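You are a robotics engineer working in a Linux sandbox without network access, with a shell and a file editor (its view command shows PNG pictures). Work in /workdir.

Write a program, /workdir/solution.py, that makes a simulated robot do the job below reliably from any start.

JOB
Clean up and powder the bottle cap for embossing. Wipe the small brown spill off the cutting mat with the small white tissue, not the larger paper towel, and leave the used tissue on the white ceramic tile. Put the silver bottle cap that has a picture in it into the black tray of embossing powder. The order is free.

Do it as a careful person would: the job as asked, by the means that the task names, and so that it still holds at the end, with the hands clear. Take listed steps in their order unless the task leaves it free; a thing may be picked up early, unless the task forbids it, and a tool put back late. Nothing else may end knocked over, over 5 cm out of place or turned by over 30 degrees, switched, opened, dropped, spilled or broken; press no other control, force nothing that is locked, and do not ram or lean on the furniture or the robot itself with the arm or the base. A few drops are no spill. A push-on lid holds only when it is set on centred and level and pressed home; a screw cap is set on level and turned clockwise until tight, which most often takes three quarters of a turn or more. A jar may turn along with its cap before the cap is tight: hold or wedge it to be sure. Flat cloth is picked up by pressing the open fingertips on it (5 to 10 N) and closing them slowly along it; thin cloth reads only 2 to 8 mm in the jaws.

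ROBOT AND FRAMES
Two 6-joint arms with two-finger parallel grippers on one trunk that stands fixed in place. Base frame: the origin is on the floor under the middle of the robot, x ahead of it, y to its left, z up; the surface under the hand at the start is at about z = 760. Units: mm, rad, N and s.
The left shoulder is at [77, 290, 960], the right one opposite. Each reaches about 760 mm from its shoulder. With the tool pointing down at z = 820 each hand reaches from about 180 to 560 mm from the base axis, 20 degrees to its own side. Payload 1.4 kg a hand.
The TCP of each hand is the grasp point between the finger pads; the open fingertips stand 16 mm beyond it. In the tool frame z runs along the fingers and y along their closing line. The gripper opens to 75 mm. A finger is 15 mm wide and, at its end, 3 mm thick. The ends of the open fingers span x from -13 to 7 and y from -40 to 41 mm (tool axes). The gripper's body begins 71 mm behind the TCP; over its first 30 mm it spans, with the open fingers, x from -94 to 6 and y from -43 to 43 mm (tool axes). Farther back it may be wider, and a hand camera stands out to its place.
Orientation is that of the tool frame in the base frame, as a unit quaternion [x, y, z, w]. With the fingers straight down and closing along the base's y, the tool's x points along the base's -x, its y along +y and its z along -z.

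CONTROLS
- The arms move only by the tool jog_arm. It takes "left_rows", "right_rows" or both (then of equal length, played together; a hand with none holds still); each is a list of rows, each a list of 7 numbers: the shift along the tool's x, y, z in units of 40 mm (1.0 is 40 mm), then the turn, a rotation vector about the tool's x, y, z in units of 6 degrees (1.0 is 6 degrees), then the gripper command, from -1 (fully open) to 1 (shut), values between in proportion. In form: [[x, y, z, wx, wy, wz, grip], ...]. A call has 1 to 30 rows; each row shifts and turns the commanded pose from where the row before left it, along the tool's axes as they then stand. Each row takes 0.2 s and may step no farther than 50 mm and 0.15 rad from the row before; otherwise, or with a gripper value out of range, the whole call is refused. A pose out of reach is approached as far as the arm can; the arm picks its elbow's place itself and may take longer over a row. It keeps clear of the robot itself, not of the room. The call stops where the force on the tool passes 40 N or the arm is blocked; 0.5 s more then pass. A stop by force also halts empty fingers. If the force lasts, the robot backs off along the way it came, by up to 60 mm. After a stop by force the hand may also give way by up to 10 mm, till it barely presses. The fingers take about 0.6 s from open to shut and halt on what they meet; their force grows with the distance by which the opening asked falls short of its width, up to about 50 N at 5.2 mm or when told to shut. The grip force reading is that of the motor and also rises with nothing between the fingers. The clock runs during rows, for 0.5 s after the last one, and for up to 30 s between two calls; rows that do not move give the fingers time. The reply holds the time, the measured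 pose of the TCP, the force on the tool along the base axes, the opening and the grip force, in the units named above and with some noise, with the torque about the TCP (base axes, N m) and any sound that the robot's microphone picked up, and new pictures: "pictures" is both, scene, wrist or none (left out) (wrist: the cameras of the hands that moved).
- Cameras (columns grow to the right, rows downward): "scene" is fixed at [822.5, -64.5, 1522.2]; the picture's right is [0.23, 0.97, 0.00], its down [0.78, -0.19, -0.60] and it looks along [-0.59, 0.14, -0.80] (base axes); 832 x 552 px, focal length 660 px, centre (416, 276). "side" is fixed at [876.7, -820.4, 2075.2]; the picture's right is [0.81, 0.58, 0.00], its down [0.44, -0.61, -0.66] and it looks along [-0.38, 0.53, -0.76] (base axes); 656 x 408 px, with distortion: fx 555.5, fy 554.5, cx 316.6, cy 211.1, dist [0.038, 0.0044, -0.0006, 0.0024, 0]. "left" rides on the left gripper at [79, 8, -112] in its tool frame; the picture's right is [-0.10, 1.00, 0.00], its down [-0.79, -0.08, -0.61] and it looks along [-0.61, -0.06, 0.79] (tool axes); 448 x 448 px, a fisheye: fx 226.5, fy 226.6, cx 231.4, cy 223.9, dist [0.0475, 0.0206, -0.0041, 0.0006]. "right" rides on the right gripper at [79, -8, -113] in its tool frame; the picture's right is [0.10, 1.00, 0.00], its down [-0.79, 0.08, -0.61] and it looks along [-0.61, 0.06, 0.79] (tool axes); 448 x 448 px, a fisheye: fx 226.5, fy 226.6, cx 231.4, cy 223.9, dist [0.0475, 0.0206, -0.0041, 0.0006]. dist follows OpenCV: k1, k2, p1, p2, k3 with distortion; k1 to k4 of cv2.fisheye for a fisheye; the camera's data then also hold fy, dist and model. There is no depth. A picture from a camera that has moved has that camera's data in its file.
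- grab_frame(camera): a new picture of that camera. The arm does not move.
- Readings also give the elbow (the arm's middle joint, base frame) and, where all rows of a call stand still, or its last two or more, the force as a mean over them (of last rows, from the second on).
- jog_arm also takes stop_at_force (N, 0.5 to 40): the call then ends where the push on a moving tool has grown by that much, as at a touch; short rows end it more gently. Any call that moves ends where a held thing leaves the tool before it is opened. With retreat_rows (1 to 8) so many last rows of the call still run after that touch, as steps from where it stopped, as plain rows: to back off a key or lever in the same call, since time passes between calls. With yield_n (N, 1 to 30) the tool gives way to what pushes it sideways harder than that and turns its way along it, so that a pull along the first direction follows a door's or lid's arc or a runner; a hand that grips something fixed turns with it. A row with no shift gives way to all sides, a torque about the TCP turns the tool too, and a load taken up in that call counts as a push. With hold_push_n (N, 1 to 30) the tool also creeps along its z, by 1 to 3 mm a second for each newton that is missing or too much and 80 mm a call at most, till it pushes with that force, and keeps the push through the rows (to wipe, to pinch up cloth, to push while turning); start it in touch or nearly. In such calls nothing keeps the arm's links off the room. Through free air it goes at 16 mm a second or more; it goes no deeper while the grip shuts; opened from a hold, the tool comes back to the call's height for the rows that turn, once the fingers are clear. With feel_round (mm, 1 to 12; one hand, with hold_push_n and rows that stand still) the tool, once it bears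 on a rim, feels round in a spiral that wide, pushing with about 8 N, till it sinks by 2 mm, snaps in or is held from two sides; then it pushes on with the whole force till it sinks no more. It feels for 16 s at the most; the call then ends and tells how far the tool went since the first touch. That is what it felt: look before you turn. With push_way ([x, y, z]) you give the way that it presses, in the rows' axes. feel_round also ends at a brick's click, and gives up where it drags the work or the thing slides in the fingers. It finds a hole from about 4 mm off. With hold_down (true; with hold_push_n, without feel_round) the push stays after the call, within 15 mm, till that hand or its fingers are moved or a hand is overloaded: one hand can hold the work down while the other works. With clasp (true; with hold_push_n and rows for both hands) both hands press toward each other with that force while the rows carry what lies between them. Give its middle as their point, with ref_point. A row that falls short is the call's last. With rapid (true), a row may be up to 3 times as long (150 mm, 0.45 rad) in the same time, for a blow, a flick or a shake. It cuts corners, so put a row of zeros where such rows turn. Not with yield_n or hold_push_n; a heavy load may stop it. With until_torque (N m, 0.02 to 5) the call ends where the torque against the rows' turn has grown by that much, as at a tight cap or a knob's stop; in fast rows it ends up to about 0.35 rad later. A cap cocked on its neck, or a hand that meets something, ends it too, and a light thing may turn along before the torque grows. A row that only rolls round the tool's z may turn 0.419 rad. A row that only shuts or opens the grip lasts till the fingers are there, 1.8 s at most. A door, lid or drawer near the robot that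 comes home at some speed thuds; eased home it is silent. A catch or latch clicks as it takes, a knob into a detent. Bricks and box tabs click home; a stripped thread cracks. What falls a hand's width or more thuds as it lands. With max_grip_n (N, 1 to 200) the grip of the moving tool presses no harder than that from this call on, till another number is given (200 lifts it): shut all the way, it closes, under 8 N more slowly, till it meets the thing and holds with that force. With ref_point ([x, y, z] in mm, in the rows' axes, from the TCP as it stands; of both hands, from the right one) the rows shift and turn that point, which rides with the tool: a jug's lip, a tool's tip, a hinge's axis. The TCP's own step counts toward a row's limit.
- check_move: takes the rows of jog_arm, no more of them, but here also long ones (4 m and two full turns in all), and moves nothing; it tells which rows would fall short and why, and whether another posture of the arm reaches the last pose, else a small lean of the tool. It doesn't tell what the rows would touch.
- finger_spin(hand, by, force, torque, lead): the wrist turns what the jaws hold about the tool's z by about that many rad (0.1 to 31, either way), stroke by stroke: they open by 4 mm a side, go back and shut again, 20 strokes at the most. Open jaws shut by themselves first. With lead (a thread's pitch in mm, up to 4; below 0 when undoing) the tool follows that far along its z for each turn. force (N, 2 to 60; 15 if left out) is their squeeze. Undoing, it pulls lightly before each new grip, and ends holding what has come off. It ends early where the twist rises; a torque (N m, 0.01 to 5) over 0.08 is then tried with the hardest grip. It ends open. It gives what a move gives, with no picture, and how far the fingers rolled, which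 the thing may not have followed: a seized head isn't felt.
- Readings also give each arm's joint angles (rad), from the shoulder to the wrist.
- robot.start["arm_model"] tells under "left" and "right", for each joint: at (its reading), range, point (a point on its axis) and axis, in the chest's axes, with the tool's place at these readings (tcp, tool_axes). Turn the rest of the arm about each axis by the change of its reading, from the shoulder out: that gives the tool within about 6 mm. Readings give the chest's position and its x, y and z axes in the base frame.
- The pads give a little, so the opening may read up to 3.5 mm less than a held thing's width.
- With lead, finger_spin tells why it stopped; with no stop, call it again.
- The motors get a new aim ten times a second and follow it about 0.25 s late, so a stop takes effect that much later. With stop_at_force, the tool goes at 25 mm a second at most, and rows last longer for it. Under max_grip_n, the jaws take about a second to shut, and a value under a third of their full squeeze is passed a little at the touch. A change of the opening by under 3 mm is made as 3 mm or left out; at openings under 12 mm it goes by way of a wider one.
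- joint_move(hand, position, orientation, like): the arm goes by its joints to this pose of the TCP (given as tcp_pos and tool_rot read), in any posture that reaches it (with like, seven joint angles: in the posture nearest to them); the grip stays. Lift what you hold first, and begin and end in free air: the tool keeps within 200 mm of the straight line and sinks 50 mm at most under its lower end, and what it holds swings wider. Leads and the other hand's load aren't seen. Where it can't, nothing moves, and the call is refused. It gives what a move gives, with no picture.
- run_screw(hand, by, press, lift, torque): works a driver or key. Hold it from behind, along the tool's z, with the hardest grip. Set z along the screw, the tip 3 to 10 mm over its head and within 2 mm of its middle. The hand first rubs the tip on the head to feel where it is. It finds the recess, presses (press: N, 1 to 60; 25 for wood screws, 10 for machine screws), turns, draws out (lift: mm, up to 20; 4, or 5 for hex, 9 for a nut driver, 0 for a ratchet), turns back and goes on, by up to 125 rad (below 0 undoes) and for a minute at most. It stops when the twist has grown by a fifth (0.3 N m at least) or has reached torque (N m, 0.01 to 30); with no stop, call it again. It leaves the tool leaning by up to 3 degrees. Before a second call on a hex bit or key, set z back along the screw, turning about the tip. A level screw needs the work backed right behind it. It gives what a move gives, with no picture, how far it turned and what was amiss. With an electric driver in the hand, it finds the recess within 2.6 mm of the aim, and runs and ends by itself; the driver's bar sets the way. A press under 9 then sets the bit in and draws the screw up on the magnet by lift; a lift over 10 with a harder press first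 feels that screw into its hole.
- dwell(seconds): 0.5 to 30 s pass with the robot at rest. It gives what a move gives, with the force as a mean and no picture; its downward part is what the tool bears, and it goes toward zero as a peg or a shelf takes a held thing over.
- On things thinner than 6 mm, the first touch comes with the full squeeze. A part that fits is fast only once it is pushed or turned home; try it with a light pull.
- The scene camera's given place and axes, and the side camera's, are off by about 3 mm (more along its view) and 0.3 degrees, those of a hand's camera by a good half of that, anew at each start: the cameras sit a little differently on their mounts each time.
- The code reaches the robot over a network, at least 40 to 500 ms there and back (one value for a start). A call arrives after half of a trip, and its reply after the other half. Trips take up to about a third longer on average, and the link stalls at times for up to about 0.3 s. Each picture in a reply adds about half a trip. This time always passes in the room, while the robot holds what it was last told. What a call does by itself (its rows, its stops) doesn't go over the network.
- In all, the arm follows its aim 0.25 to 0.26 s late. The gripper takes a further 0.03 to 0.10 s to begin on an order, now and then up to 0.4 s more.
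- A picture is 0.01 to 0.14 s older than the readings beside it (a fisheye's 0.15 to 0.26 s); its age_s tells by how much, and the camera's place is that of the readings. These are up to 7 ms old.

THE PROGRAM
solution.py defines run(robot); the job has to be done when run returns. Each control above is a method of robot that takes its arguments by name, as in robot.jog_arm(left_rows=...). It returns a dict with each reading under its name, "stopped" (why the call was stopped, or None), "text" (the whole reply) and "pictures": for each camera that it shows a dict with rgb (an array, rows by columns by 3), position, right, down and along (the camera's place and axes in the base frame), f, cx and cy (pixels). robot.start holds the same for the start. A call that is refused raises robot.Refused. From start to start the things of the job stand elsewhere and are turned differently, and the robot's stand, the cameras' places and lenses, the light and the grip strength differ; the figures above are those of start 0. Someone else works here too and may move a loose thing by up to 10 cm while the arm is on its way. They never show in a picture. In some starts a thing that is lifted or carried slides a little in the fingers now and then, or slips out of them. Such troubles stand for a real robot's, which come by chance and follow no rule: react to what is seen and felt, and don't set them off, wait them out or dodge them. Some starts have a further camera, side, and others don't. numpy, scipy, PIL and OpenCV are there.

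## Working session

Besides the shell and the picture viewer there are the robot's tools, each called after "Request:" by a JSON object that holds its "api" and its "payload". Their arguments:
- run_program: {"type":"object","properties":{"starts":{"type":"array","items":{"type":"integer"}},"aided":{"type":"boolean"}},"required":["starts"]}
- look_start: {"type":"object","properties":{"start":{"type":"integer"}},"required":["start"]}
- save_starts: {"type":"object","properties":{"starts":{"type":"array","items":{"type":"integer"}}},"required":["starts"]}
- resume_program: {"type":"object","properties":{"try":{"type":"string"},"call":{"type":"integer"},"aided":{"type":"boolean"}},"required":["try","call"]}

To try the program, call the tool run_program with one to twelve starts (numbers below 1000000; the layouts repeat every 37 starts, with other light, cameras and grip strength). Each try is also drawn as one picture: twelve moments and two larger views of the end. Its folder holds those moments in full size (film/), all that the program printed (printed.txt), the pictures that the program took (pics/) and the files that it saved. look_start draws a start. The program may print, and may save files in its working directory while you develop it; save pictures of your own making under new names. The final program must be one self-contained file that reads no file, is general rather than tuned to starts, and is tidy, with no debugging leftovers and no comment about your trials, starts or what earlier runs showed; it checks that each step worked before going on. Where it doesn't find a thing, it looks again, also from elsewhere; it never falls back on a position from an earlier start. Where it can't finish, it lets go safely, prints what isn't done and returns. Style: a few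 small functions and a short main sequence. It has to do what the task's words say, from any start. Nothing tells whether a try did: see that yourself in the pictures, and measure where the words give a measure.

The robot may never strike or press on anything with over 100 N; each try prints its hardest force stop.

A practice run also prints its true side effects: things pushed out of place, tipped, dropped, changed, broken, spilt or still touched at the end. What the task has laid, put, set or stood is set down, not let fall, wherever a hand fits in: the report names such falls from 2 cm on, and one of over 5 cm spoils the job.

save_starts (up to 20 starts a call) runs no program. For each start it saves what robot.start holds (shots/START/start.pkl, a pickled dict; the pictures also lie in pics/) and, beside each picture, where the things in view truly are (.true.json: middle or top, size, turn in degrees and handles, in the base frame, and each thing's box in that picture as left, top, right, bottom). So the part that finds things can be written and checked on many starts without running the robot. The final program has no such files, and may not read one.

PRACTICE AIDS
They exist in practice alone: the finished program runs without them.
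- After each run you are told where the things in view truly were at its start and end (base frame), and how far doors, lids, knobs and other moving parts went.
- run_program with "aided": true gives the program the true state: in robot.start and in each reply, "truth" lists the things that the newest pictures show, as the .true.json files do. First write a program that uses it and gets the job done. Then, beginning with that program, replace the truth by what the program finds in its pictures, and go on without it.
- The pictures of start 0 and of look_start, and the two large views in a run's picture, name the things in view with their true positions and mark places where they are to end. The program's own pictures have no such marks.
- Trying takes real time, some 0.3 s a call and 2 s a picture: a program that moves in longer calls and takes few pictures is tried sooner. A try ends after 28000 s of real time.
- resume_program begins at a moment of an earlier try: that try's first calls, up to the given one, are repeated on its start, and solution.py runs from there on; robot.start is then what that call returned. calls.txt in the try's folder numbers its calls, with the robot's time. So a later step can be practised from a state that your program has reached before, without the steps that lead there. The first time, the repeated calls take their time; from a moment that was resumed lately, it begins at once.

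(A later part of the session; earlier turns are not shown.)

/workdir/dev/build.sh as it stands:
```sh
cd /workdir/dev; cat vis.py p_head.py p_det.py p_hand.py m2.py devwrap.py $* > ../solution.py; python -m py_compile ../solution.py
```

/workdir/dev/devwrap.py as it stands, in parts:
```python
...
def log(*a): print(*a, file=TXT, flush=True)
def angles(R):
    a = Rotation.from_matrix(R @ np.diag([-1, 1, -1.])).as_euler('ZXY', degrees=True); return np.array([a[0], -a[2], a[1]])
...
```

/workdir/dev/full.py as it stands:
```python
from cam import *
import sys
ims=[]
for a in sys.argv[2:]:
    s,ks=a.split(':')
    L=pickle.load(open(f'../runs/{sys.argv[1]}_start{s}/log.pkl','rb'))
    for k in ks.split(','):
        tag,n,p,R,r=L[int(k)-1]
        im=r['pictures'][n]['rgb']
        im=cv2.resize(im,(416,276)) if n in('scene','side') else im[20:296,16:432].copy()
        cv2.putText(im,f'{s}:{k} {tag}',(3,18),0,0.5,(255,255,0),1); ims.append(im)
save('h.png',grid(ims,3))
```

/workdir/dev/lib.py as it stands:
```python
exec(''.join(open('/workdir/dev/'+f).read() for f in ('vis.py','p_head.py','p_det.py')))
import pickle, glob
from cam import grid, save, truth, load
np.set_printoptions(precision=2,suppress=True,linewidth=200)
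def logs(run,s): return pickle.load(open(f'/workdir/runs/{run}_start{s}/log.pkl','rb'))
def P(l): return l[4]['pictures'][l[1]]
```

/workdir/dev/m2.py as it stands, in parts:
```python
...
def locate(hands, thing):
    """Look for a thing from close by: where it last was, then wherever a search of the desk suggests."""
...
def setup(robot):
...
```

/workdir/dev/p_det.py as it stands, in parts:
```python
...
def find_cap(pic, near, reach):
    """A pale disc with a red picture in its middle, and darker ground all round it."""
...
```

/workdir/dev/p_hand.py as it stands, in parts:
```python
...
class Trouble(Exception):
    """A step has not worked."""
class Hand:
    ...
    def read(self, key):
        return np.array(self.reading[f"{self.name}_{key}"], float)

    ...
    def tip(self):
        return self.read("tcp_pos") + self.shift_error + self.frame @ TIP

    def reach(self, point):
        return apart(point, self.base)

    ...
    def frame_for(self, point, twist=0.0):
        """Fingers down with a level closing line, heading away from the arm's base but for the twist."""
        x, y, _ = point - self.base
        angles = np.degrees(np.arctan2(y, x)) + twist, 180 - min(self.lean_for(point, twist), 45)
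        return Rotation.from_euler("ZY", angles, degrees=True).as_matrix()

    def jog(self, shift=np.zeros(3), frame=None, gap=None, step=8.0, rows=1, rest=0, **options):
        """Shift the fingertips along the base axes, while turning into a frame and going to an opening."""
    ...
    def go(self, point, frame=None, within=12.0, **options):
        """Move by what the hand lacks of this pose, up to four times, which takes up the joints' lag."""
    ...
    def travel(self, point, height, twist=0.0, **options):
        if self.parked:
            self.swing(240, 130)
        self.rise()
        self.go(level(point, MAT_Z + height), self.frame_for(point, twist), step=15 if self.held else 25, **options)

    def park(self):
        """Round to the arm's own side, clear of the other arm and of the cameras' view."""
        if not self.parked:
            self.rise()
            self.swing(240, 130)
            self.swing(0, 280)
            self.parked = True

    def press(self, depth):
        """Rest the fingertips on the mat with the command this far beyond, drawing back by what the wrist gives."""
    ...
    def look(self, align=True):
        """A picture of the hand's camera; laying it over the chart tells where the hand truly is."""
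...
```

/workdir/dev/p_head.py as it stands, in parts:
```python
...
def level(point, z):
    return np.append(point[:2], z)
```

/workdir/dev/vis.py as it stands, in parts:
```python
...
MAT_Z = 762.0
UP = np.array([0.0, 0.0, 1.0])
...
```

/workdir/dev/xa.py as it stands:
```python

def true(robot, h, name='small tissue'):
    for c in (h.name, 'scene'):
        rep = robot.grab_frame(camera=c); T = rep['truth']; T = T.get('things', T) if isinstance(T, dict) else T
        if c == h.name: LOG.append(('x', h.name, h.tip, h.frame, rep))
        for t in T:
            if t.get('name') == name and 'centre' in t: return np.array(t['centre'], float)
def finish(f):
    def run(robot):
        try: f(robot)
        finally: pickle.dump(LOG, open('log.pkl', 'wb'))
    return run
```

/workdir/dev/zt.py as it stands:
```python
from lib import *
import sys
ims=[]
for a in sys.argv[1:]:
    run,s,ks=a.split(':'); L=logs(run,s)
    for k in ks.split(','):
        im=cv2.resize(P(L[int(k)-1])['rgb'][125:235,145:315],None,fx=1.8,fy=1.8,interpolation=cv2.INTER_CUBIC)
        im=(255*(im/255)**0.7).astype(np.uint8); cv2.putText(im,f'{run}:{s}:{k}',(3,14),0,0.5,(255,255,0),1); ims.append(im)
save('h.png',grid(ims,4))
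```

```bash
cd /workdir/dev; cat grips.py; python grips.py 028; for s in 21 26 27 29; do echo "=== $s"; grep -nE "powder_ca|pick|put/|TROUBLE|found|guess|PLAN|red " ../runs/028_start$s/log.txt | awk '/PLAN cap/{f=1} f' | sed -n 7,24p | cut -c1-175; done
```

```text
import re,glob,sys,numpy as np
np.set_printoptions(precision=1,suppress=True)
for d in sorted(sum([glob.glob(f'../runs/{r}_*') for r in sys.argv[1:]],[])):
    L=open(d+'/log.txt').read().split('\n'); name=None
    for i,l in enumerate(L):
        if l.startswith('PLAN'): name=l.split()[1:4]
        if l.startswith('target') and name[0]=='cap':
            t=np.array(re.findall(r'-?[\d.]+',l),float)
            def get(l):
                m=re.search(r'at \[(.*?)\] \[(.*?)\]',l); return np.array(m[1].split(),float),np.array(m[2].split(),float)
            j=i-1
            while 'press' not in L[j] or L[j].startswith('#'): j-=1
            n=1+('press' in L[j-1])
            p0,a=get(L[j]); p1,_=get(L[i-1]) if L[i-1].startswith('#') else (p0,0); p2,_=get(L[i+1]); out=np.array([np.cos(np.radians(a[0])),np.sin(np.radians(a[0])),0]); side=np.array([-out[1],out[0],0])
            print(d[8:],*name[1:],'lean',a[1],'n',n,'z',p0[2],'pressed %.1f realigned %.1f closed %.1f side %.1f'%((p0-t)@out,(p1-t)@out,(p2-p1+p0-t)@out,(p0-t)@side),'Fz',re.search(r'F \[(.*?)\]',L[j])[1].split()[2],L[i+2].split('gap')[1][:12])
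028_start15 left 0 lean 20.6 n 2 z 761.5 pressed -2.5 realigned -2.3 closed -0.9 side -0.3 Fz 10.  32.5 7.0 
028_start20 left 0 lean 32.8 n 1 z 764.2 pressed -0.0 realigned -0.8 closed -0.0 side -0.4 Fz 3.4  32.1 5.7 
028_start21 left 0 lean 27.5 n 2 z 762.6 pressed -0.5 realigned -0.2 closed 1.3 side -0.1 Fz 5.5  0.0 40.4 
028_start22 right 0 lean 21.1 n 2 z 763.8 pressed -2.4 realigned -2.2 closed -1.0 side 0.9 Fz 7.1  32.5 7.0 
028_start23 left 0 lean 39.3 n 2 z 762.8 pressed -3.8 realigned -2.2 closed -3.7 side -0.2 Fz 3.9  32.4 4.2 
028_start24 left 0 lean 20.2 n 2 z 760.7 pressed -2.4 realigned -2.1 closed -1.1 side -0.5 Fz 8.4  31.4 7.0 
028_start26 right 0 lean 32.6 n 2 z 764.2 pressed 1.4 realigned 0.7 closed 1.9 side 0.2 Fz 6.1  32.4 7.0 
028_start26 right 0 lean 20.7 n 2 z 762.6 pressed -2.4 realigned -2.5 closed -1.4 side -0.1 Fz 7.3  32.4 7.6 
028_start26 left 0 lean 21.0 n 2 z 760.5 pressed -1.2 realigned -1.0 closed -0.1 side -0.9 Fz 7.8  32.2 7.9 
028_start27 right 0 lean 39.1 n 2 z 764.1 pressed -2.4 realigned -2.0 closed -1.8 side 1.6 Fz 6.  32.4 6.4 
028_start27 left 0 lean 22.2 n 2 z 763.0 pressed -1.0 realigned -0.3 closed 1.4 side -0.3 Fz 7.  32.1 6.5 
=== 21
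116:found [1. 0. 0.]
117:    l powder_ca/pick      t=212 at [568.8  34.5 803.2] [-27.8  26.8  -0.2] off [ 1.8 -1.5  7.2] F [ 5.6 -2.4  1. ] gap 45.1 0.0 
118:#20 l powder_ca/pick      look at [568.6  33.9 803.2] [-27.8  26.8  -0.1] match 0.83 0.60 err [-4.2 11.  -4.9] [ 2.5  1.  -1.8]
119:found [0. 0. 2.]
120:    l powder_ca/pick      t=214 at [569.5  34.2 790. ] [-27.8  27.   -0.3] off [ 2.5 -1.8 10. ] F [-2.8  1.2  2.7] gap 45.1 0.0 
121:    l powder_ca/pick      t=215 at [567.2  35.2 779.3] [-27.7  26.1  -0.2] off [ 0.2 -0.8 -0.7] F [-6.5  3.3  0.4] gap 45.1 0.0 
122:    l powder_ca/pick      t=216 at [568.5  34.3 773.6] [-27.6  26.4  -0.1] off [ 1.5 -1.7  4.6] F [-1.4  1.1  1.6] gap 45.1 0.1 
123:    l powder_ca/pick      t=217 at [563.8  37.  764.7] [-27.5  25.3   0.1] off [-3.2  1.  -4.3] F [-8.9  4.4  0.5] gap 45.1 0.1 
124:    l powder_ca/pick      t=217 at [567.8  35.7 766.6] [-27.6  26.    0. ] off [ 0.8 -0.3 -2.4] F [ 3.7 -3.1  1.1] gap 45.1 0.0 
125:    l pick/press          t=219 at [566.8  36.6 762.8] [-27.4  27.2   0. ] off - F [ 6.5 -2.6  3.4] gap 45.1 0.0 
126:    l pick/press          t=220 at [566.5  36.1 762.6] [-27.6  27.5  -0. ] off - F [ 6.7 -4.6  5.5] gap 45.1 0.1 
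127:#21 l powder_ca/pick      look at [566.7  35.8 763.8] [-27.6  27.6  -0. ] match 0.84 0.47 err [-4.1 10.7 -3.7] [ 2.5  1.  -1.8]
129:    l powder_ca/pick      t=225 at [568.3  34.9 763.9] [-27.7  28.4   0.1] off - F [-3.   1.2  3.9] gap 0.0 40.4 
130:    l powder_ca/pick      t=226 at [561.2  38.9 764.8] [-27.5  26.4   0.2] off - F [-1.1  1.  -0.6] gap 0.0 40.4 
131:TROUBLE the cap is not in the fingers
132:guess tray [500.7 200.4 786. ]
135:#22 l powder_ca/locate    look at [473.6 205.8 887. ] [-12.6  20.7  -0.2] match 0.00 0.27 err [-4.1 10.7 -3.7] [ 2.5  1.  -1.8]
136:found tray [489.4 218.  786. ]
=== 26
119:#20 r powder_ca/pick      look at [607.  -70.3 803.4] [22.7 31.3  0.1] match 0.79 0.68 err [ 2.9 -7.3 -4.2] [-1.7  2.  -0.2]
120:found [1. 0. 2.]
121:    r powder_ca/pick      t=223 at [601.7 -70.  779.8] [22.8 30.3  0.3] off [-2.3  2.  -0.2] F [-9.4 -4.5  1.7] gap 43.2 0.1 
122:    r powder_ca/pick      t=224 at [600.6 -72.2 768.4] [22.7 29.6  0.3] off [-3.4 -0.2 -0.6] F [-3.6 -1.7  1.2] gap 43.2 0.0 
123:    r powder_ca/pick      t=225 at [604.3 -70.7 768.3] [22.6 30.5  0. ] off [ 0.3  1.3 -0.7] F [-1.5 -1.2  0.9] gap 43.2 0.1 
124:    r pick/press          t=226 at [605.  -70.8 764.4] [22.6 32.1  0.1] off - F [5.6 2.2 4.9] gap 43.2 0.1 
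125:    r pick/press          t=228 at [605.2 -71.3 764.2] [22.5 32.6  0.1] off - F [3.4 1.2 6.1] gap 43.2 0.1 
126:#21 r powder_ca/pick      look at [603.8 -69.8 764.3] [22.6 32.5  0.2] match 0.79 0.58 err [ 1.6 -5.9 -4.1] [-1.6  2.1 -0.1]
128:    r powder_ca/pick      t=232 at [604.  -68.9 764.3] [22.8 32.9  0.1] off - F [-3.6 -1.2  5.1] gap 32.4 6.6 
129:    r powder_ca/pick      t=234 at [599.3 -71.2 766.1] [22.8 31.6 -0. ] off - F [ 0.1  0.3 -0.3] gap 32.4 7.0 
130:    r pick/rise           t=236 at [592.1 -74.5 828.4] [22.8 28.6 -0. ] off [ -7.2  -3.3 -13.6] F [-2.3 -0.4 -2.8] gap 32.4 6.4 
131:    r pick/rise           t=237 at [602.2 -69.3 859.8] [22.8 31.1 -0.1] off [ 2.9  1.8 17.8] F [-8.  -3.  -0.1] gap 31.6 2.7 
132:    r pick/rise           t=238 at [598.3 -72.5 842.8] [22.7 30.  -0. ] off [-1.  -1.3  0.8] F [-6.6 -2.7  0.4] gap 31.6 3.3 
133:#22 r powder_ca/pick      look at [598.3 -72.5 842.8] [22.7 30.  -0. ] match 0.79 0.58 err [ 1.6 -5.9 -4.1] [-1.6  2.1 -0.1]
135:    r powder_ca/travel    t=241 at [488.8  -3.8 828.2] [35.  18.6 -0.1] off [ -1.2  -3.8 -13.8] F [-4.4 -3.7 -2.2] gap 31.6 2.8 
136:    r powder_ca/travel    t=242 at [491.2  -0.9 842. ] [35.1 20.5  0. ] off [ 1.2 -0.9 -0. ] F [-0.8 -2.1 -1.5] gap 31.6 3.2 
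137:#23 r persist/powder_ca   look at [493.9  -4.7 840.8] [35.1 20.6 -0.4] match 0.89 0.71 err [ 4.2 -9.5 -5.3] [-2.   1.8 -0.1]
138:    r powder_ca/set_down  t=244 at [490.3   2.  822.5] [34.9 21.3 -0. ] off [ 0.3  2.  10.5] F [2.9 0.8 1.7] gap 31.6 2.6 
=== 27
125:#21 r powder_ca/pick      look at [626.2 -52.2 795.8] [24.2 36.5 -0.1] match 0.73 0.66 err [  1.7 -16.1 -13.6] [-3.4  3.9 -0.2]
126:found [0. 1. 2.]
127:    r powder_ca/pick      t=226 at [627.5 -50.6 782. ] [23.7 36.7 -0. ] off [1.5 0.4 2. ] F [5.3 2.7 0.6] gap 45.6 0.0 
128:    r powder_ca/pick      t=227 at [624.9 -50.5 767.9] [23.7 36.5 -0. ] off [-1.1  0.5 -1.1] F [-0.1  0.3  1.9] gap 45.6 0.0 
129:    r pick/press          t=228 at [623.5 -50.6 764.2] [23.8 38.5  0.2] off - F [3.5 0.5 4.8] gap 45.6 0.1 
130:    r pick/press          t=230 at [623.2 -50.5 764.1] [23.8 39.1  0.2] off - F [3.9 1.1 6. ] gap 45.6 0.0 
131:#22 r powder_ca/pick      look at [624.  -51.3 764. ] [23.5 39.4  0.1] match 0.79 0.56 err [  2.4 -16.8 -13.6] [-3.4  3.7 -0.5]
133:    r powder_ca/pick      t=234 at [624.3 -50.7 764.2] [23.5 39.8  0.3] off - F [ 1.  -0.9  5.2] gap 32.4 7.3 
134:    r powder_ca/pick      t=235 at [619.6 -53.2 765.9] [23.6 38.3  0.2] off - F [ 7.1  2.6 -2.8] gap 32.4 6.4 
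135:    r pick/rise           t=238 at [611.9 -57.2 826.1] [23.5 35.   0.1] off [ -7.6  -4.  -15.9] F [-1.  -0.6 -3.2] gap 32.4 4.5 
136:    r pick/rise           t=239 at [620.3 -52.7 854. ] [23.5 36.8  0.1] off [ 0.8  0.5 12. ] F [-7.  -3.4 -0.3] gap 32.4 4.6 
137:#23 r powder_ca/pick      look at [620.3 -52.7 854. ] [23.5 36.8  0.1] match 0.79 0.56 err [  2.4 -16.8 -13.6] [-3.4  3.7 -0.5]
139:    r powder_ca/travel    t=242 at [494.7  -2.2 832. ] [34.1 19.5  0.4] off [  4.7  -2.2 -10. ] F [-3.5 -1.6  0.1] gap 22.8 0.0 stopped in row 10 (right hand): the held th
140:TROUBLE the cap is not in the fingers
141:guess tray [529.4 197.2 786. ]
146:#24 l powder_ca/locate    look at [502.1 205.9 885.8] [-12.4  20.9   0.5] match 0.00 0.35 err [0. 0. 0.] [0. 0. 0.]
147:found tray [529.6 197.  786. ]
148:red 0
=== 29
113:#20 r powder_ca/pick      look at [567.1 -34.4 801.2] [28.1 26.2 -0. ] match 0.78 0.67 err [ 0.2 -1.8 -5.5] [-1.9 -0.1  0.8]
114:found [0. 0. 2.]
115:    r powder_ca/pick      t=229 at [567.5 -35.5 778. ] [27.5 26.4  0.2] off [ 0.5  0.5 -2. ] F [7.8 3.1 1.9] gap 46.0 0.1 
116:    r powder_ca/pick      t=230 at [567.  -34.2 770.9] [27.3 26.7  0.2] off [-0.   1.8  1.9] F [ 1.1 -0.2  1.2] gap 46.0 0.1 
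117:    r pick/press          t=232 at [562.4 -37.  760.3] [27.5 26.6  0.2] off - F [4.2 1.8 4.7] gap 46.0 0.2 
118:    r pick/press          t=234 at [562.2 -37.  759.4] [27.4 27.7  0.1] off - F [3.4 2.2 6.6] gap 46.0 0.0 
119:#21 r powder_ca/pick      look at [562.3 -36.4 760.6] [27.4 27.6  0.1] match 0.77 0.57 err [ 0.4 -1.2 -4.3] [-1.8  0.   0.9]
121:    r powder_ca/pick      t=238 at [564.5 -36.  762.4] [27.3 28.4 -0.1] off - F [10.   4.8  0.4] gap 18.6 0.5 stopped in row 9 (right hand): the held thing left the tool; 
122:TROUBLE the right arm stopped: stopped in row 9 (right hand): the held thing left the tool; the commanded pose is now the measured one
123:guess tray [467.8 129.3 786. ]
129:#22 l powder_ca/locate    look at [441.7 143.2 883.9] [-22.5  20.2   0.1] match 0.00 0.42 err [2.8 4.2 1.6] [ 2.  -0.9 -4.5]
130:found tray [467.  128.7 786. ]
131:red 0
134:guess cap [567. -36. 764.]
137:#23 r pick/locate         look at [543.8 -54.  883.7] [27.1 21.  -0.3] match 0.77 0.66 err [ 0.1 -2.1 -6.3] [-1.7  0.   0.8]
138:found cap [580. -29. 764.]
141:PLAN cap right 0 [580. -29. 764.]
143:    r pick/travel         t=289 at [583.5 -30.  849. ] [27.5 30.3 -0.2] off [ 3.5 -1.   7. ] F [-12.8  -6.2  -2.1] gap 44.8 0.0 Traceback (most recent call last):
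  File "/workdir/dev/grips.py", line 15, in <module>
    print(d[8:],*name[1:],'lean',a[1],'n',n,'z',p0[2],'pressed %.1f realigned %.1f closed %.1f side %.1f'%((p0-t)@out,(p1-t)@out,(p2-p1+p0-t)@out,(p0-t)@side),'Fz',re.search(r'F \[(.*?)\]',L[j])[1].split()[2],L[i+2].split('gap')[1][:12])
                                                                                                                                                                                                                 ~~~~~~~~~~~~~~~~~~~^^^
IndexError: list index out of range
```

```bash
cd /workdir/dev; awk '/PLAN cap left/{f=1} f' ../runs/028_start26/log.txt | sed -n 8,32p | cut -c1-215; echo; awk '/TROUBLE the cap is not in/{f=1} f' ../runs/028_start21/log.txt | grep -vE "swing" | sed -n 1,26p | cut -c1-165;  python zt.py 028:21:20,21 028:29:20,21 028:27:22,23 028:26:21,22,23,24 028:15:21,22
```

```text
#29 l powder_ca/pick      look at [485.7  -6.  792.6] [-35.7  20.3  -0.3] match 0.84 0.59 err [-0.2  1.9 -3.2] [ 1.1 -0.   0.3]
found [ 34. -52.   2.]
TROUBLE the cap is no longer where it was
guess tray [535.  199.4 786. ]
    l travel/rise         t=311 at [484.3  -3.5 826.9] [-35.5  18.6  -0.3] off [ -1.4   2.5 -15.1] F [-1.   0.7 -3.3] gap 45.0 0.1 
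    l travel/rise         t=312 at [485.9  -4.9 840.9] [-35.5  18.8  -0.3] off [ 0.1  1.2 -1.1] F [-6.1  4.4 -2.9] gap 45.0 0.0 
    l locate/travel       t=315 at [505.5 205.  885.3] [-11.9  20.2  -0.1] off [-0.1 -0.6  3.3] F [ 7.3 -1.5  0. ] gap 45.0 0.0 
#30 l powder_ca/locate    look at [518.2 205.2 879.3] [-11.8  13.5  -2.9] match 0.78 0.43 err [14.5  2.5 -9.3] [-0.3  7.1  0.1]
found tray [539.3 198.5 786. ]
red 0
    l park/swing          t=318 at [304.1 432.1 963.4] [28.5 20.7 -0. ] off [4.3 2.  1.4] F [2.4 0.8 1.6] gap 45.0 0.1 
    l park/swing          t=322 at [ 58.  576.7 960.7] [89.5 19.1  0.1] off [-1.8 -3.4 -1.3] F [ 3.  -5.7 -3.7] gap 45.0 0.1 
guess cap [489.  -1. 764.]
    r travel/swing        t=325 at [ 292.3 -434.7  959.9] [-28.9  19.9  -0. ] off [-7.5 -4.8 -2.1] F [-4.3  2.5 -4.1] gap 47.6 0.0 
    r locate/travel       t=330 at [468.  -18.5 884. ] [34.6 20.4 -0.3] off [ 3.6 -0.4  2. ] F [-8.9 -7.  -1.9] gap 47.6 0.0 
#31 r pick/locate         look at [469.  -18.7 884.3] [34.6 20.3 -0.1] match 0.86 0.68 err [  6.9 -10.8  -4. ] [-1.5  2.6 -0.1]
found cap [545. -80. 764.]
    r park/swing          t=335 at [ 301.5 -430.9  958.6] [-27.9  19.4  -0.7] off [ 1.7 -1.  -3.4] F [0.5 0.9 0. ] gap 47.6 0.1 
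    r park/swing          t=338 at [  62.3 -575.2  960. ] [-89.5  19.4   0.6] off [ 2.5  4.7 -2. ] F [ 0.7  4.4 -2.9] gap 47.6 0.0 
PLAN cap right 0 [545. -80. 764.]
    r travel/swing        t=342 at [ 299.9 -432.9  962.7] [-29.5  19.8  -0.1] off [ 0.1 -3.   0.7] F [ 0.5 -0.2  1.4] gap 47.6 0.1 
    r pick/travel         t=346 at [547.7 -82.  844.4] [24.2 20.8 -0.4] off [ 2.7 -2.   2.4] F [-9.7 -6.  -1. ] gap 45.6 0.1 
    r powder_ca/pick      t=347 at [543.9 -80.1 825.1] [24.6 19.9 -0.2] off [-1.1 -0.1  3.1] F [1.6 0.3 2. ] gap 45.6 0.0 
#32 r powder_ca/pick      look at [539.6 -77.3 826. ] [24.4 20.5 -0.8] match 0.83 0.74 err [ 2.4 -7.9 -3. ] [-1.8  1.9 -0.2]
found [-1.  2.  0.]

TROUBLE the cap is not in the fingers
guess tray [500.7 200.4 786. ]
    l travel/rise         t=228 at [557.7  40.4 836. ] [-27.6  25.    0.1] off [-3.5  1.5 -6. ] F [ 4.6 -2.9 -1.7] gap 0.0 41.0 
    l locate/travel       t=231 at [473.6 205.8 887. ] [-12.6  20.7  -0.2] off [ 2.2 -1.2  5. ] F [ 5.9 -1.3 -0.6] gap 0.0 41.0 
#22 l powder_ca/locate    look at [473.6 205.8 887. ] [-12.6  20.7  -0.2] match 0.00 0.27 err [-4.1 10.7 -3.7] [ 2.5  1.  -1.8]
found tray [489.4 218.  786. ]
red 0
guess cap [561.2  38.9 762. ]
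    l locate/travel       t=245 at [536.1  57.4 885.4] [-27.4  20.5   0.9] off [1.5 4.6 3.4] F [-11.    6.7  -3.3] gap 0.0 41.2 
#23 l pick/locate         look at [535.4  56.9 886.7] [-27.3  20.7   0.7] match 0.77 0.58 err [-4.7 10.3 -2.4] [ 2.3  0.8 -1.8]
found cap [542.2  45.9 764. ]
PLAN cap left 0 [542.2  45.9 764. ]
    l pick/travel         t=261 at [546.9  47.8 844.3] [-27.5  20.5   0.4] off [4.7 1.8 2.3] F [-12.4   7.5  -2.6] gap 45.1 0.0 
    l powder_ca/pick      t=262 at [539.6  46.8 811.5] [-28.3  19.1   0.1] off [ -2.6   0.8 -10.5] F [ 2.  -1.3 -0.6] gap 45.1 0.1 
    l powder_ca/pick      t=263 at [541.3  46.7 816.8] [-28.1  19.8  -0.1] off [-0.9  0.8 -5.2] F [-2.4  0.5 -2.1] gap 45.1 0.1 
#24 l powder_ca/pick      look at [541.2  47.  815.7] [-28.3  19.6  -0.2] match 0.80 0.62 err [-4.7 10.5 -3.5] [ 2.3  1.1 -2. ]
found None
TROUBLE the cap is no longer where it was
guess tray [489.4 218.  786. ]
    l travel/rise         t=265 at [542.4  46.  846.7] [-28.4  20.3  -0.3] off [ 1.2 -1.   4.7] F [-5.   2.6 -2.5] gap 45.1 0.1 
    l locate/travel       t=267 at [457.4 221.2 882.7] [-10.9  20.   -0. ] off [-2.5 -2.4  0.7] F [-0.1 -0.3 -0.1] gap 45.1 0.1 
#25 l powder_ca/locate    look at [457.4 221.2 882.7] [-10.9  20.   -0. ] match 0.00 0.23 err [-4.7 10.5 -3.5] [ 2.3  1.1 -2. ]
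found tray [488.8 218.  786. ]
red 0
guess cap [542.2  45.9 764. ]
    l locate/travel       t=282 at [518.   61.6 888.2] [-27.7  21.    0.5] off [2.3 1.6 6.2] F [-9.7  4.2 -2.8] gap 45.1 0.0 
```

View /workdir/dev/h.png

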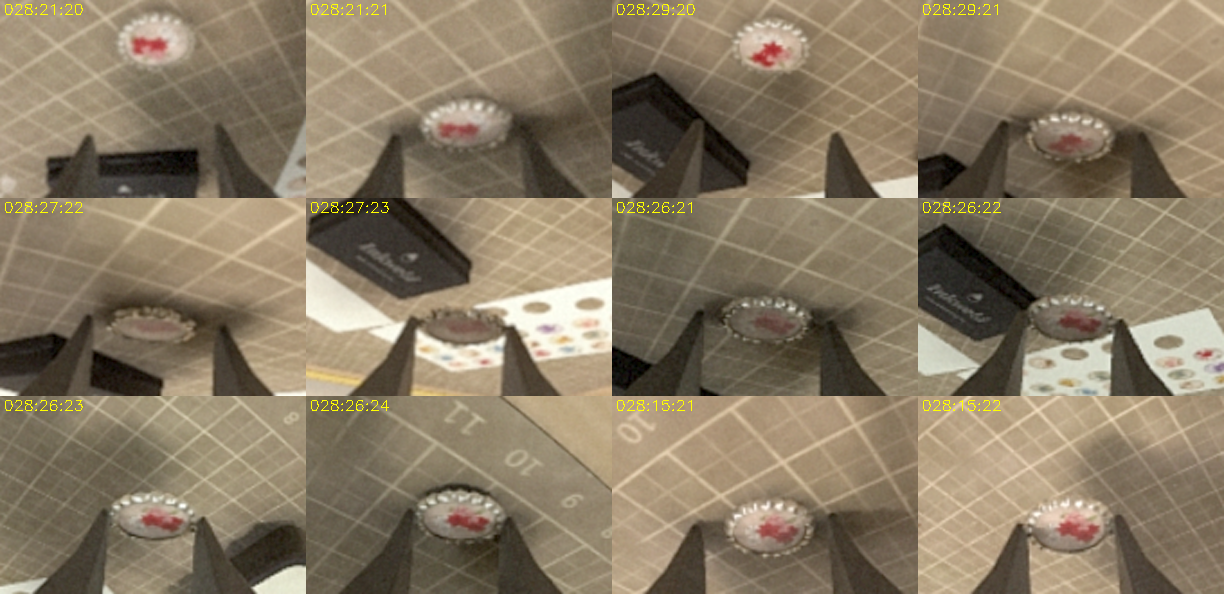

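```bash
cd /workdir/dev; tail -24 ../runs/028_start26/log.txt | grep -v swing | cut -c1-230; grep -E "^found|^guess cap|TROUBLE" ../runs/028_start21/log.txt | tail -32 | tr '\n' '|' | cut -c1-1200;  python full.py 028 21:23,24,26,27 26:29,31
```

```text
    l powder_ca/pick      t=444 at [493.3  -0.7 761.3] [-34.8  21.6  -0.7] off - F [-3.2  1.8  6.6] gap 32.0 8.5 
    l powder_ca/pick      t=445 at [487.6   3.4 764.1] [-34.8  19.7  -0.8] off - F [-3.8  1.4  0.2] gap 32.2 7.9 
    l pick/rise           t=448 at [484.3   6.4 829.7] [-34.8  18.4  -0.9] off [ -3.3   3.  -12.3] F [-0.8  0.3 -1.6] gap 31.6 5.5 
#44 l powder_ca/pick      look at [484.3   6.4 829.7] [-34.8  18.4  -0.9] match 0.82 0.47 err [ 0.4  2.9 -2.2] [1.  0.2 0.3]
    l put/travel          t=452 at [537.  196.2 843.3] [-12.   19.9  -0. ] off [ 0.4 -1.9  1.3] F [ 5.5 -2.1 -0.8] gap 31.6 5.9 
#45 l powder_ca/put       look at [537.  196.2 843.3] [-12.   19.9  -0. ] match 0.82 0.47 err [ 0.4  2.9 -2.2] [1.  0.2 0.3]
found tray None
    l put/travel          t=453 at [537.  197.5 843. ] [-12.   19.9  -0. ] off [ 0.4 -0.6  1. ] F [ 3.9 -1.3 -0.5] gap 31.6 6.1 
#46 l powder_ca/put       look at [537.  197.5 843. ] [-12.   19.9  -0. ] match 0.82 0.47 err [ 0.4  2.9 -2.2] [1.  0.2 0.3]
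found tray None
    l put/travel          t=455 at [535.4 199.3 888.2] [-11.8  19.9  -0.1] off [-1.2  1.2 -3.8] F [-1.4  1.  -2.9] gap 31.6 5.6 
#47 l powder_ca/put       look at [535.4 199.3 888.2] [-11.8  19.9  -0.1] match 0.82 0.47 err [ 0.4  2.9 -2.2] [1.  0.2 0.3]
found tray [10.6  1.7  0. ]
    l put/set_down        t=458 at [550.5 198.1 840. ] [-11.7  21.7  -0. ] off [ 3.2 -1.7 17. ] F [ 2.8 -0.8  2. ] gap 31.6 5.9 
    l put/set_down        t=460 at [546.5 199.  825.8] [-11.9  19.8  -0.2] off [-0.7 -0.9  2.8] F [-6.7  1.3 -1.1] gap 17.6 0.0 stopped in row 2 (left hand): the held thing left the tool; the commanded pose is now the measured one
TROUBLE the cap is not in the fingers
guess tray [547.2 199.8 786. ]
    l travel/rise         t=461 at [544.1 199.9 832.2] [-11.9  19.   -0.1] off [-2.4  1.  -9.8] F [ 0.6  0.3 -3.1] gap 0.0 43.0 
    l locate/travel       t=463 at [523.  203.1 887. ] [-11.8  20.6   0.1] off [ 5.1 -2.8  5. ] F [ 3.9 -0.9 -0.4] gap 0.0 43.4 
#48 l powder_ca/locate    look at [523.  203.1 887. ] [-11.8  20.6   0.1] match 0.00 0.39 err [ 0.4  2.9 -2.2] [1.  0.2 0.3]
found tray [547.3 198.7 786. ]
red 117
found [1. 0. 0.]|found [0. 0. 2.]|TROUBLE the cap is not in the fingers|found tray [489.4 218.  786. ]|guess cap [561.2  38.9 762. ]|found cap [542.2  45.9 764. ]|found None|TROUBLE the cap is no longer where it was|found tray [488.8 218.  786. ]|guess cap [542.2  45.9 764. ]|found cap [465.2 110.9 764. ]|found [-6.  6.  0.]|found None|TROUBLE the cap is no longer where it was|found tray [490.8 218.5 786. ]|guess cap [465.2 110.9 764. ]|found cap [465.2 109.9 764. ]|found [-4.  6.  0.]|found None|TROUBLE the cap is no longer where it was|found tray [490.3 216.5 786. ]|guess cap [465.2 109.9 764. ]|found cap [465.2 110.9 764. ]|found [-4.  7.  0.]|found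 None|TROUBLE the cap is no longer where it was|found tray [489.9 216.9 786. ]|guess cap [465.2 110.9 764. ]|found cap [465.2 109.9 764. ]|found [-4.  8.  0.]|found None|TROUBLE the cap is no longer where it was|
```

View /workdir/dev/h.png

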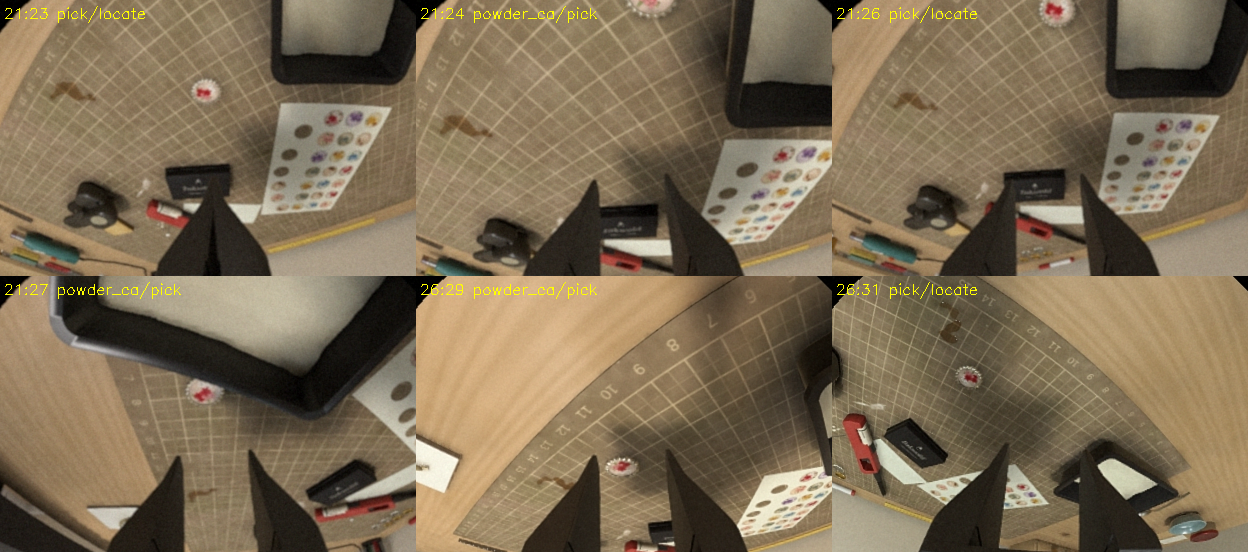

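```bash
cd /workdir/dev; cat > x11.py <<'EOF'
@finish
def run(robot):
    hands, spill, tile, tray, tissue, cap = setup(robot)
    locate(hands, spill); home = level(spill.at + [0, -80, 0], MAT_Z)
    hand = hands[1]; hands[0].park()
    rng = np.random.default_rng(int(abs(hand.chart['position'][0]) * 10))
    auto = hand.lean_for
    def grip(at, lean, lead, squeeze):
        hand.lean_for = lambda p, t=0: max(lean, 0.225 * (hand.reach(p) - 455))
        frame = hand.frame_for(at); out = np.cross(frame[:, 1], UP)
        hand.go(level(at, MAT_Z + 60), frame, 8, gap=45, step=15)
        hand.go(level(at, MAT_Z + 34), frame, 8)
        f = find_cap(hand.look(), at, 60)
        if not f: raise Trouble('gone')
        at = level(f.at, MAT_Z); aim = at - lead * out
        hand.go(aim + 18 * UP, frame, 8); hand.go(aim + 7 * UP, frame, 3); hand.press(14)
        real = (at - hand.tip) @ out
        info = ['lean %.0f' % angles(hand.frame)[1], 'lead %.1f' % real, 'z %.1f' % (hand.tip[2] - MAT_Z), 'sq', squeeze]
        try:
            hand.jog(gap=0, rows=14, rest=3, max_grip_n=4)
            hand.held = cap
            info += ['close', hand.read('finger_gap'), hand.read('gripper_force')]
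            if squeeze > 4:
                hand.jog(rest=4, max_grip_n=squeeze); info += ['firm', hand.read('finger_gap'), hand.read('gripper_force')]
            hand.jog(24 * UP); hand.go(level(home, MAT_Z + 35), hand.frame_for(home), step=12); info += ['up', hand.read('finger_gap'), hand.read('gripper_force')]
            for d in (-50, 50): hand.jog(d * out + 15 * UP, step=25)
            for d in (50, -50): hand.jog(d * frame[:, 1] - 15 * UP, step=25)
            info += ['OK', hand.read('finger_gap'), hand.read('gripper_force')]
            frame = hand.frame_for(home)
            hand.go(home + 12 * UP, frame, 6); hand.go(home + 2 * UP, frame, 4); hand.held = None; hand.jog(gap=48, rows=4, rest=2); at = home
        except Trouble as e: info += ['LOST']; hand.held = None; at = level(hand.tip, MAT_Z)
        log('RES', *info); return at
    at = locate(hands, cap).at; hands[0].park(); hand.travel(at, 80)
    for i in range(22):
        lean = (3, 10, 20, 30)[i % 4]
        lead = rng.uniform(*{3: (0, 13), 10: (0, 11), 20: (-1, 6), 30: (-1, 4)}[lean])
        try: at = grip(at, lean, lead, (4, 12, 30)[i % 3])
        except Trouble as e:
            log('RES', e); hand.lean_for = auto; hand.held = None
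            cap.at = at; at = locate(hands, cap).at; hands[0].park(); hand.travel(at, 80)
EOF
sh build.sh xa.py x11.py
```

```text
(no output)
```

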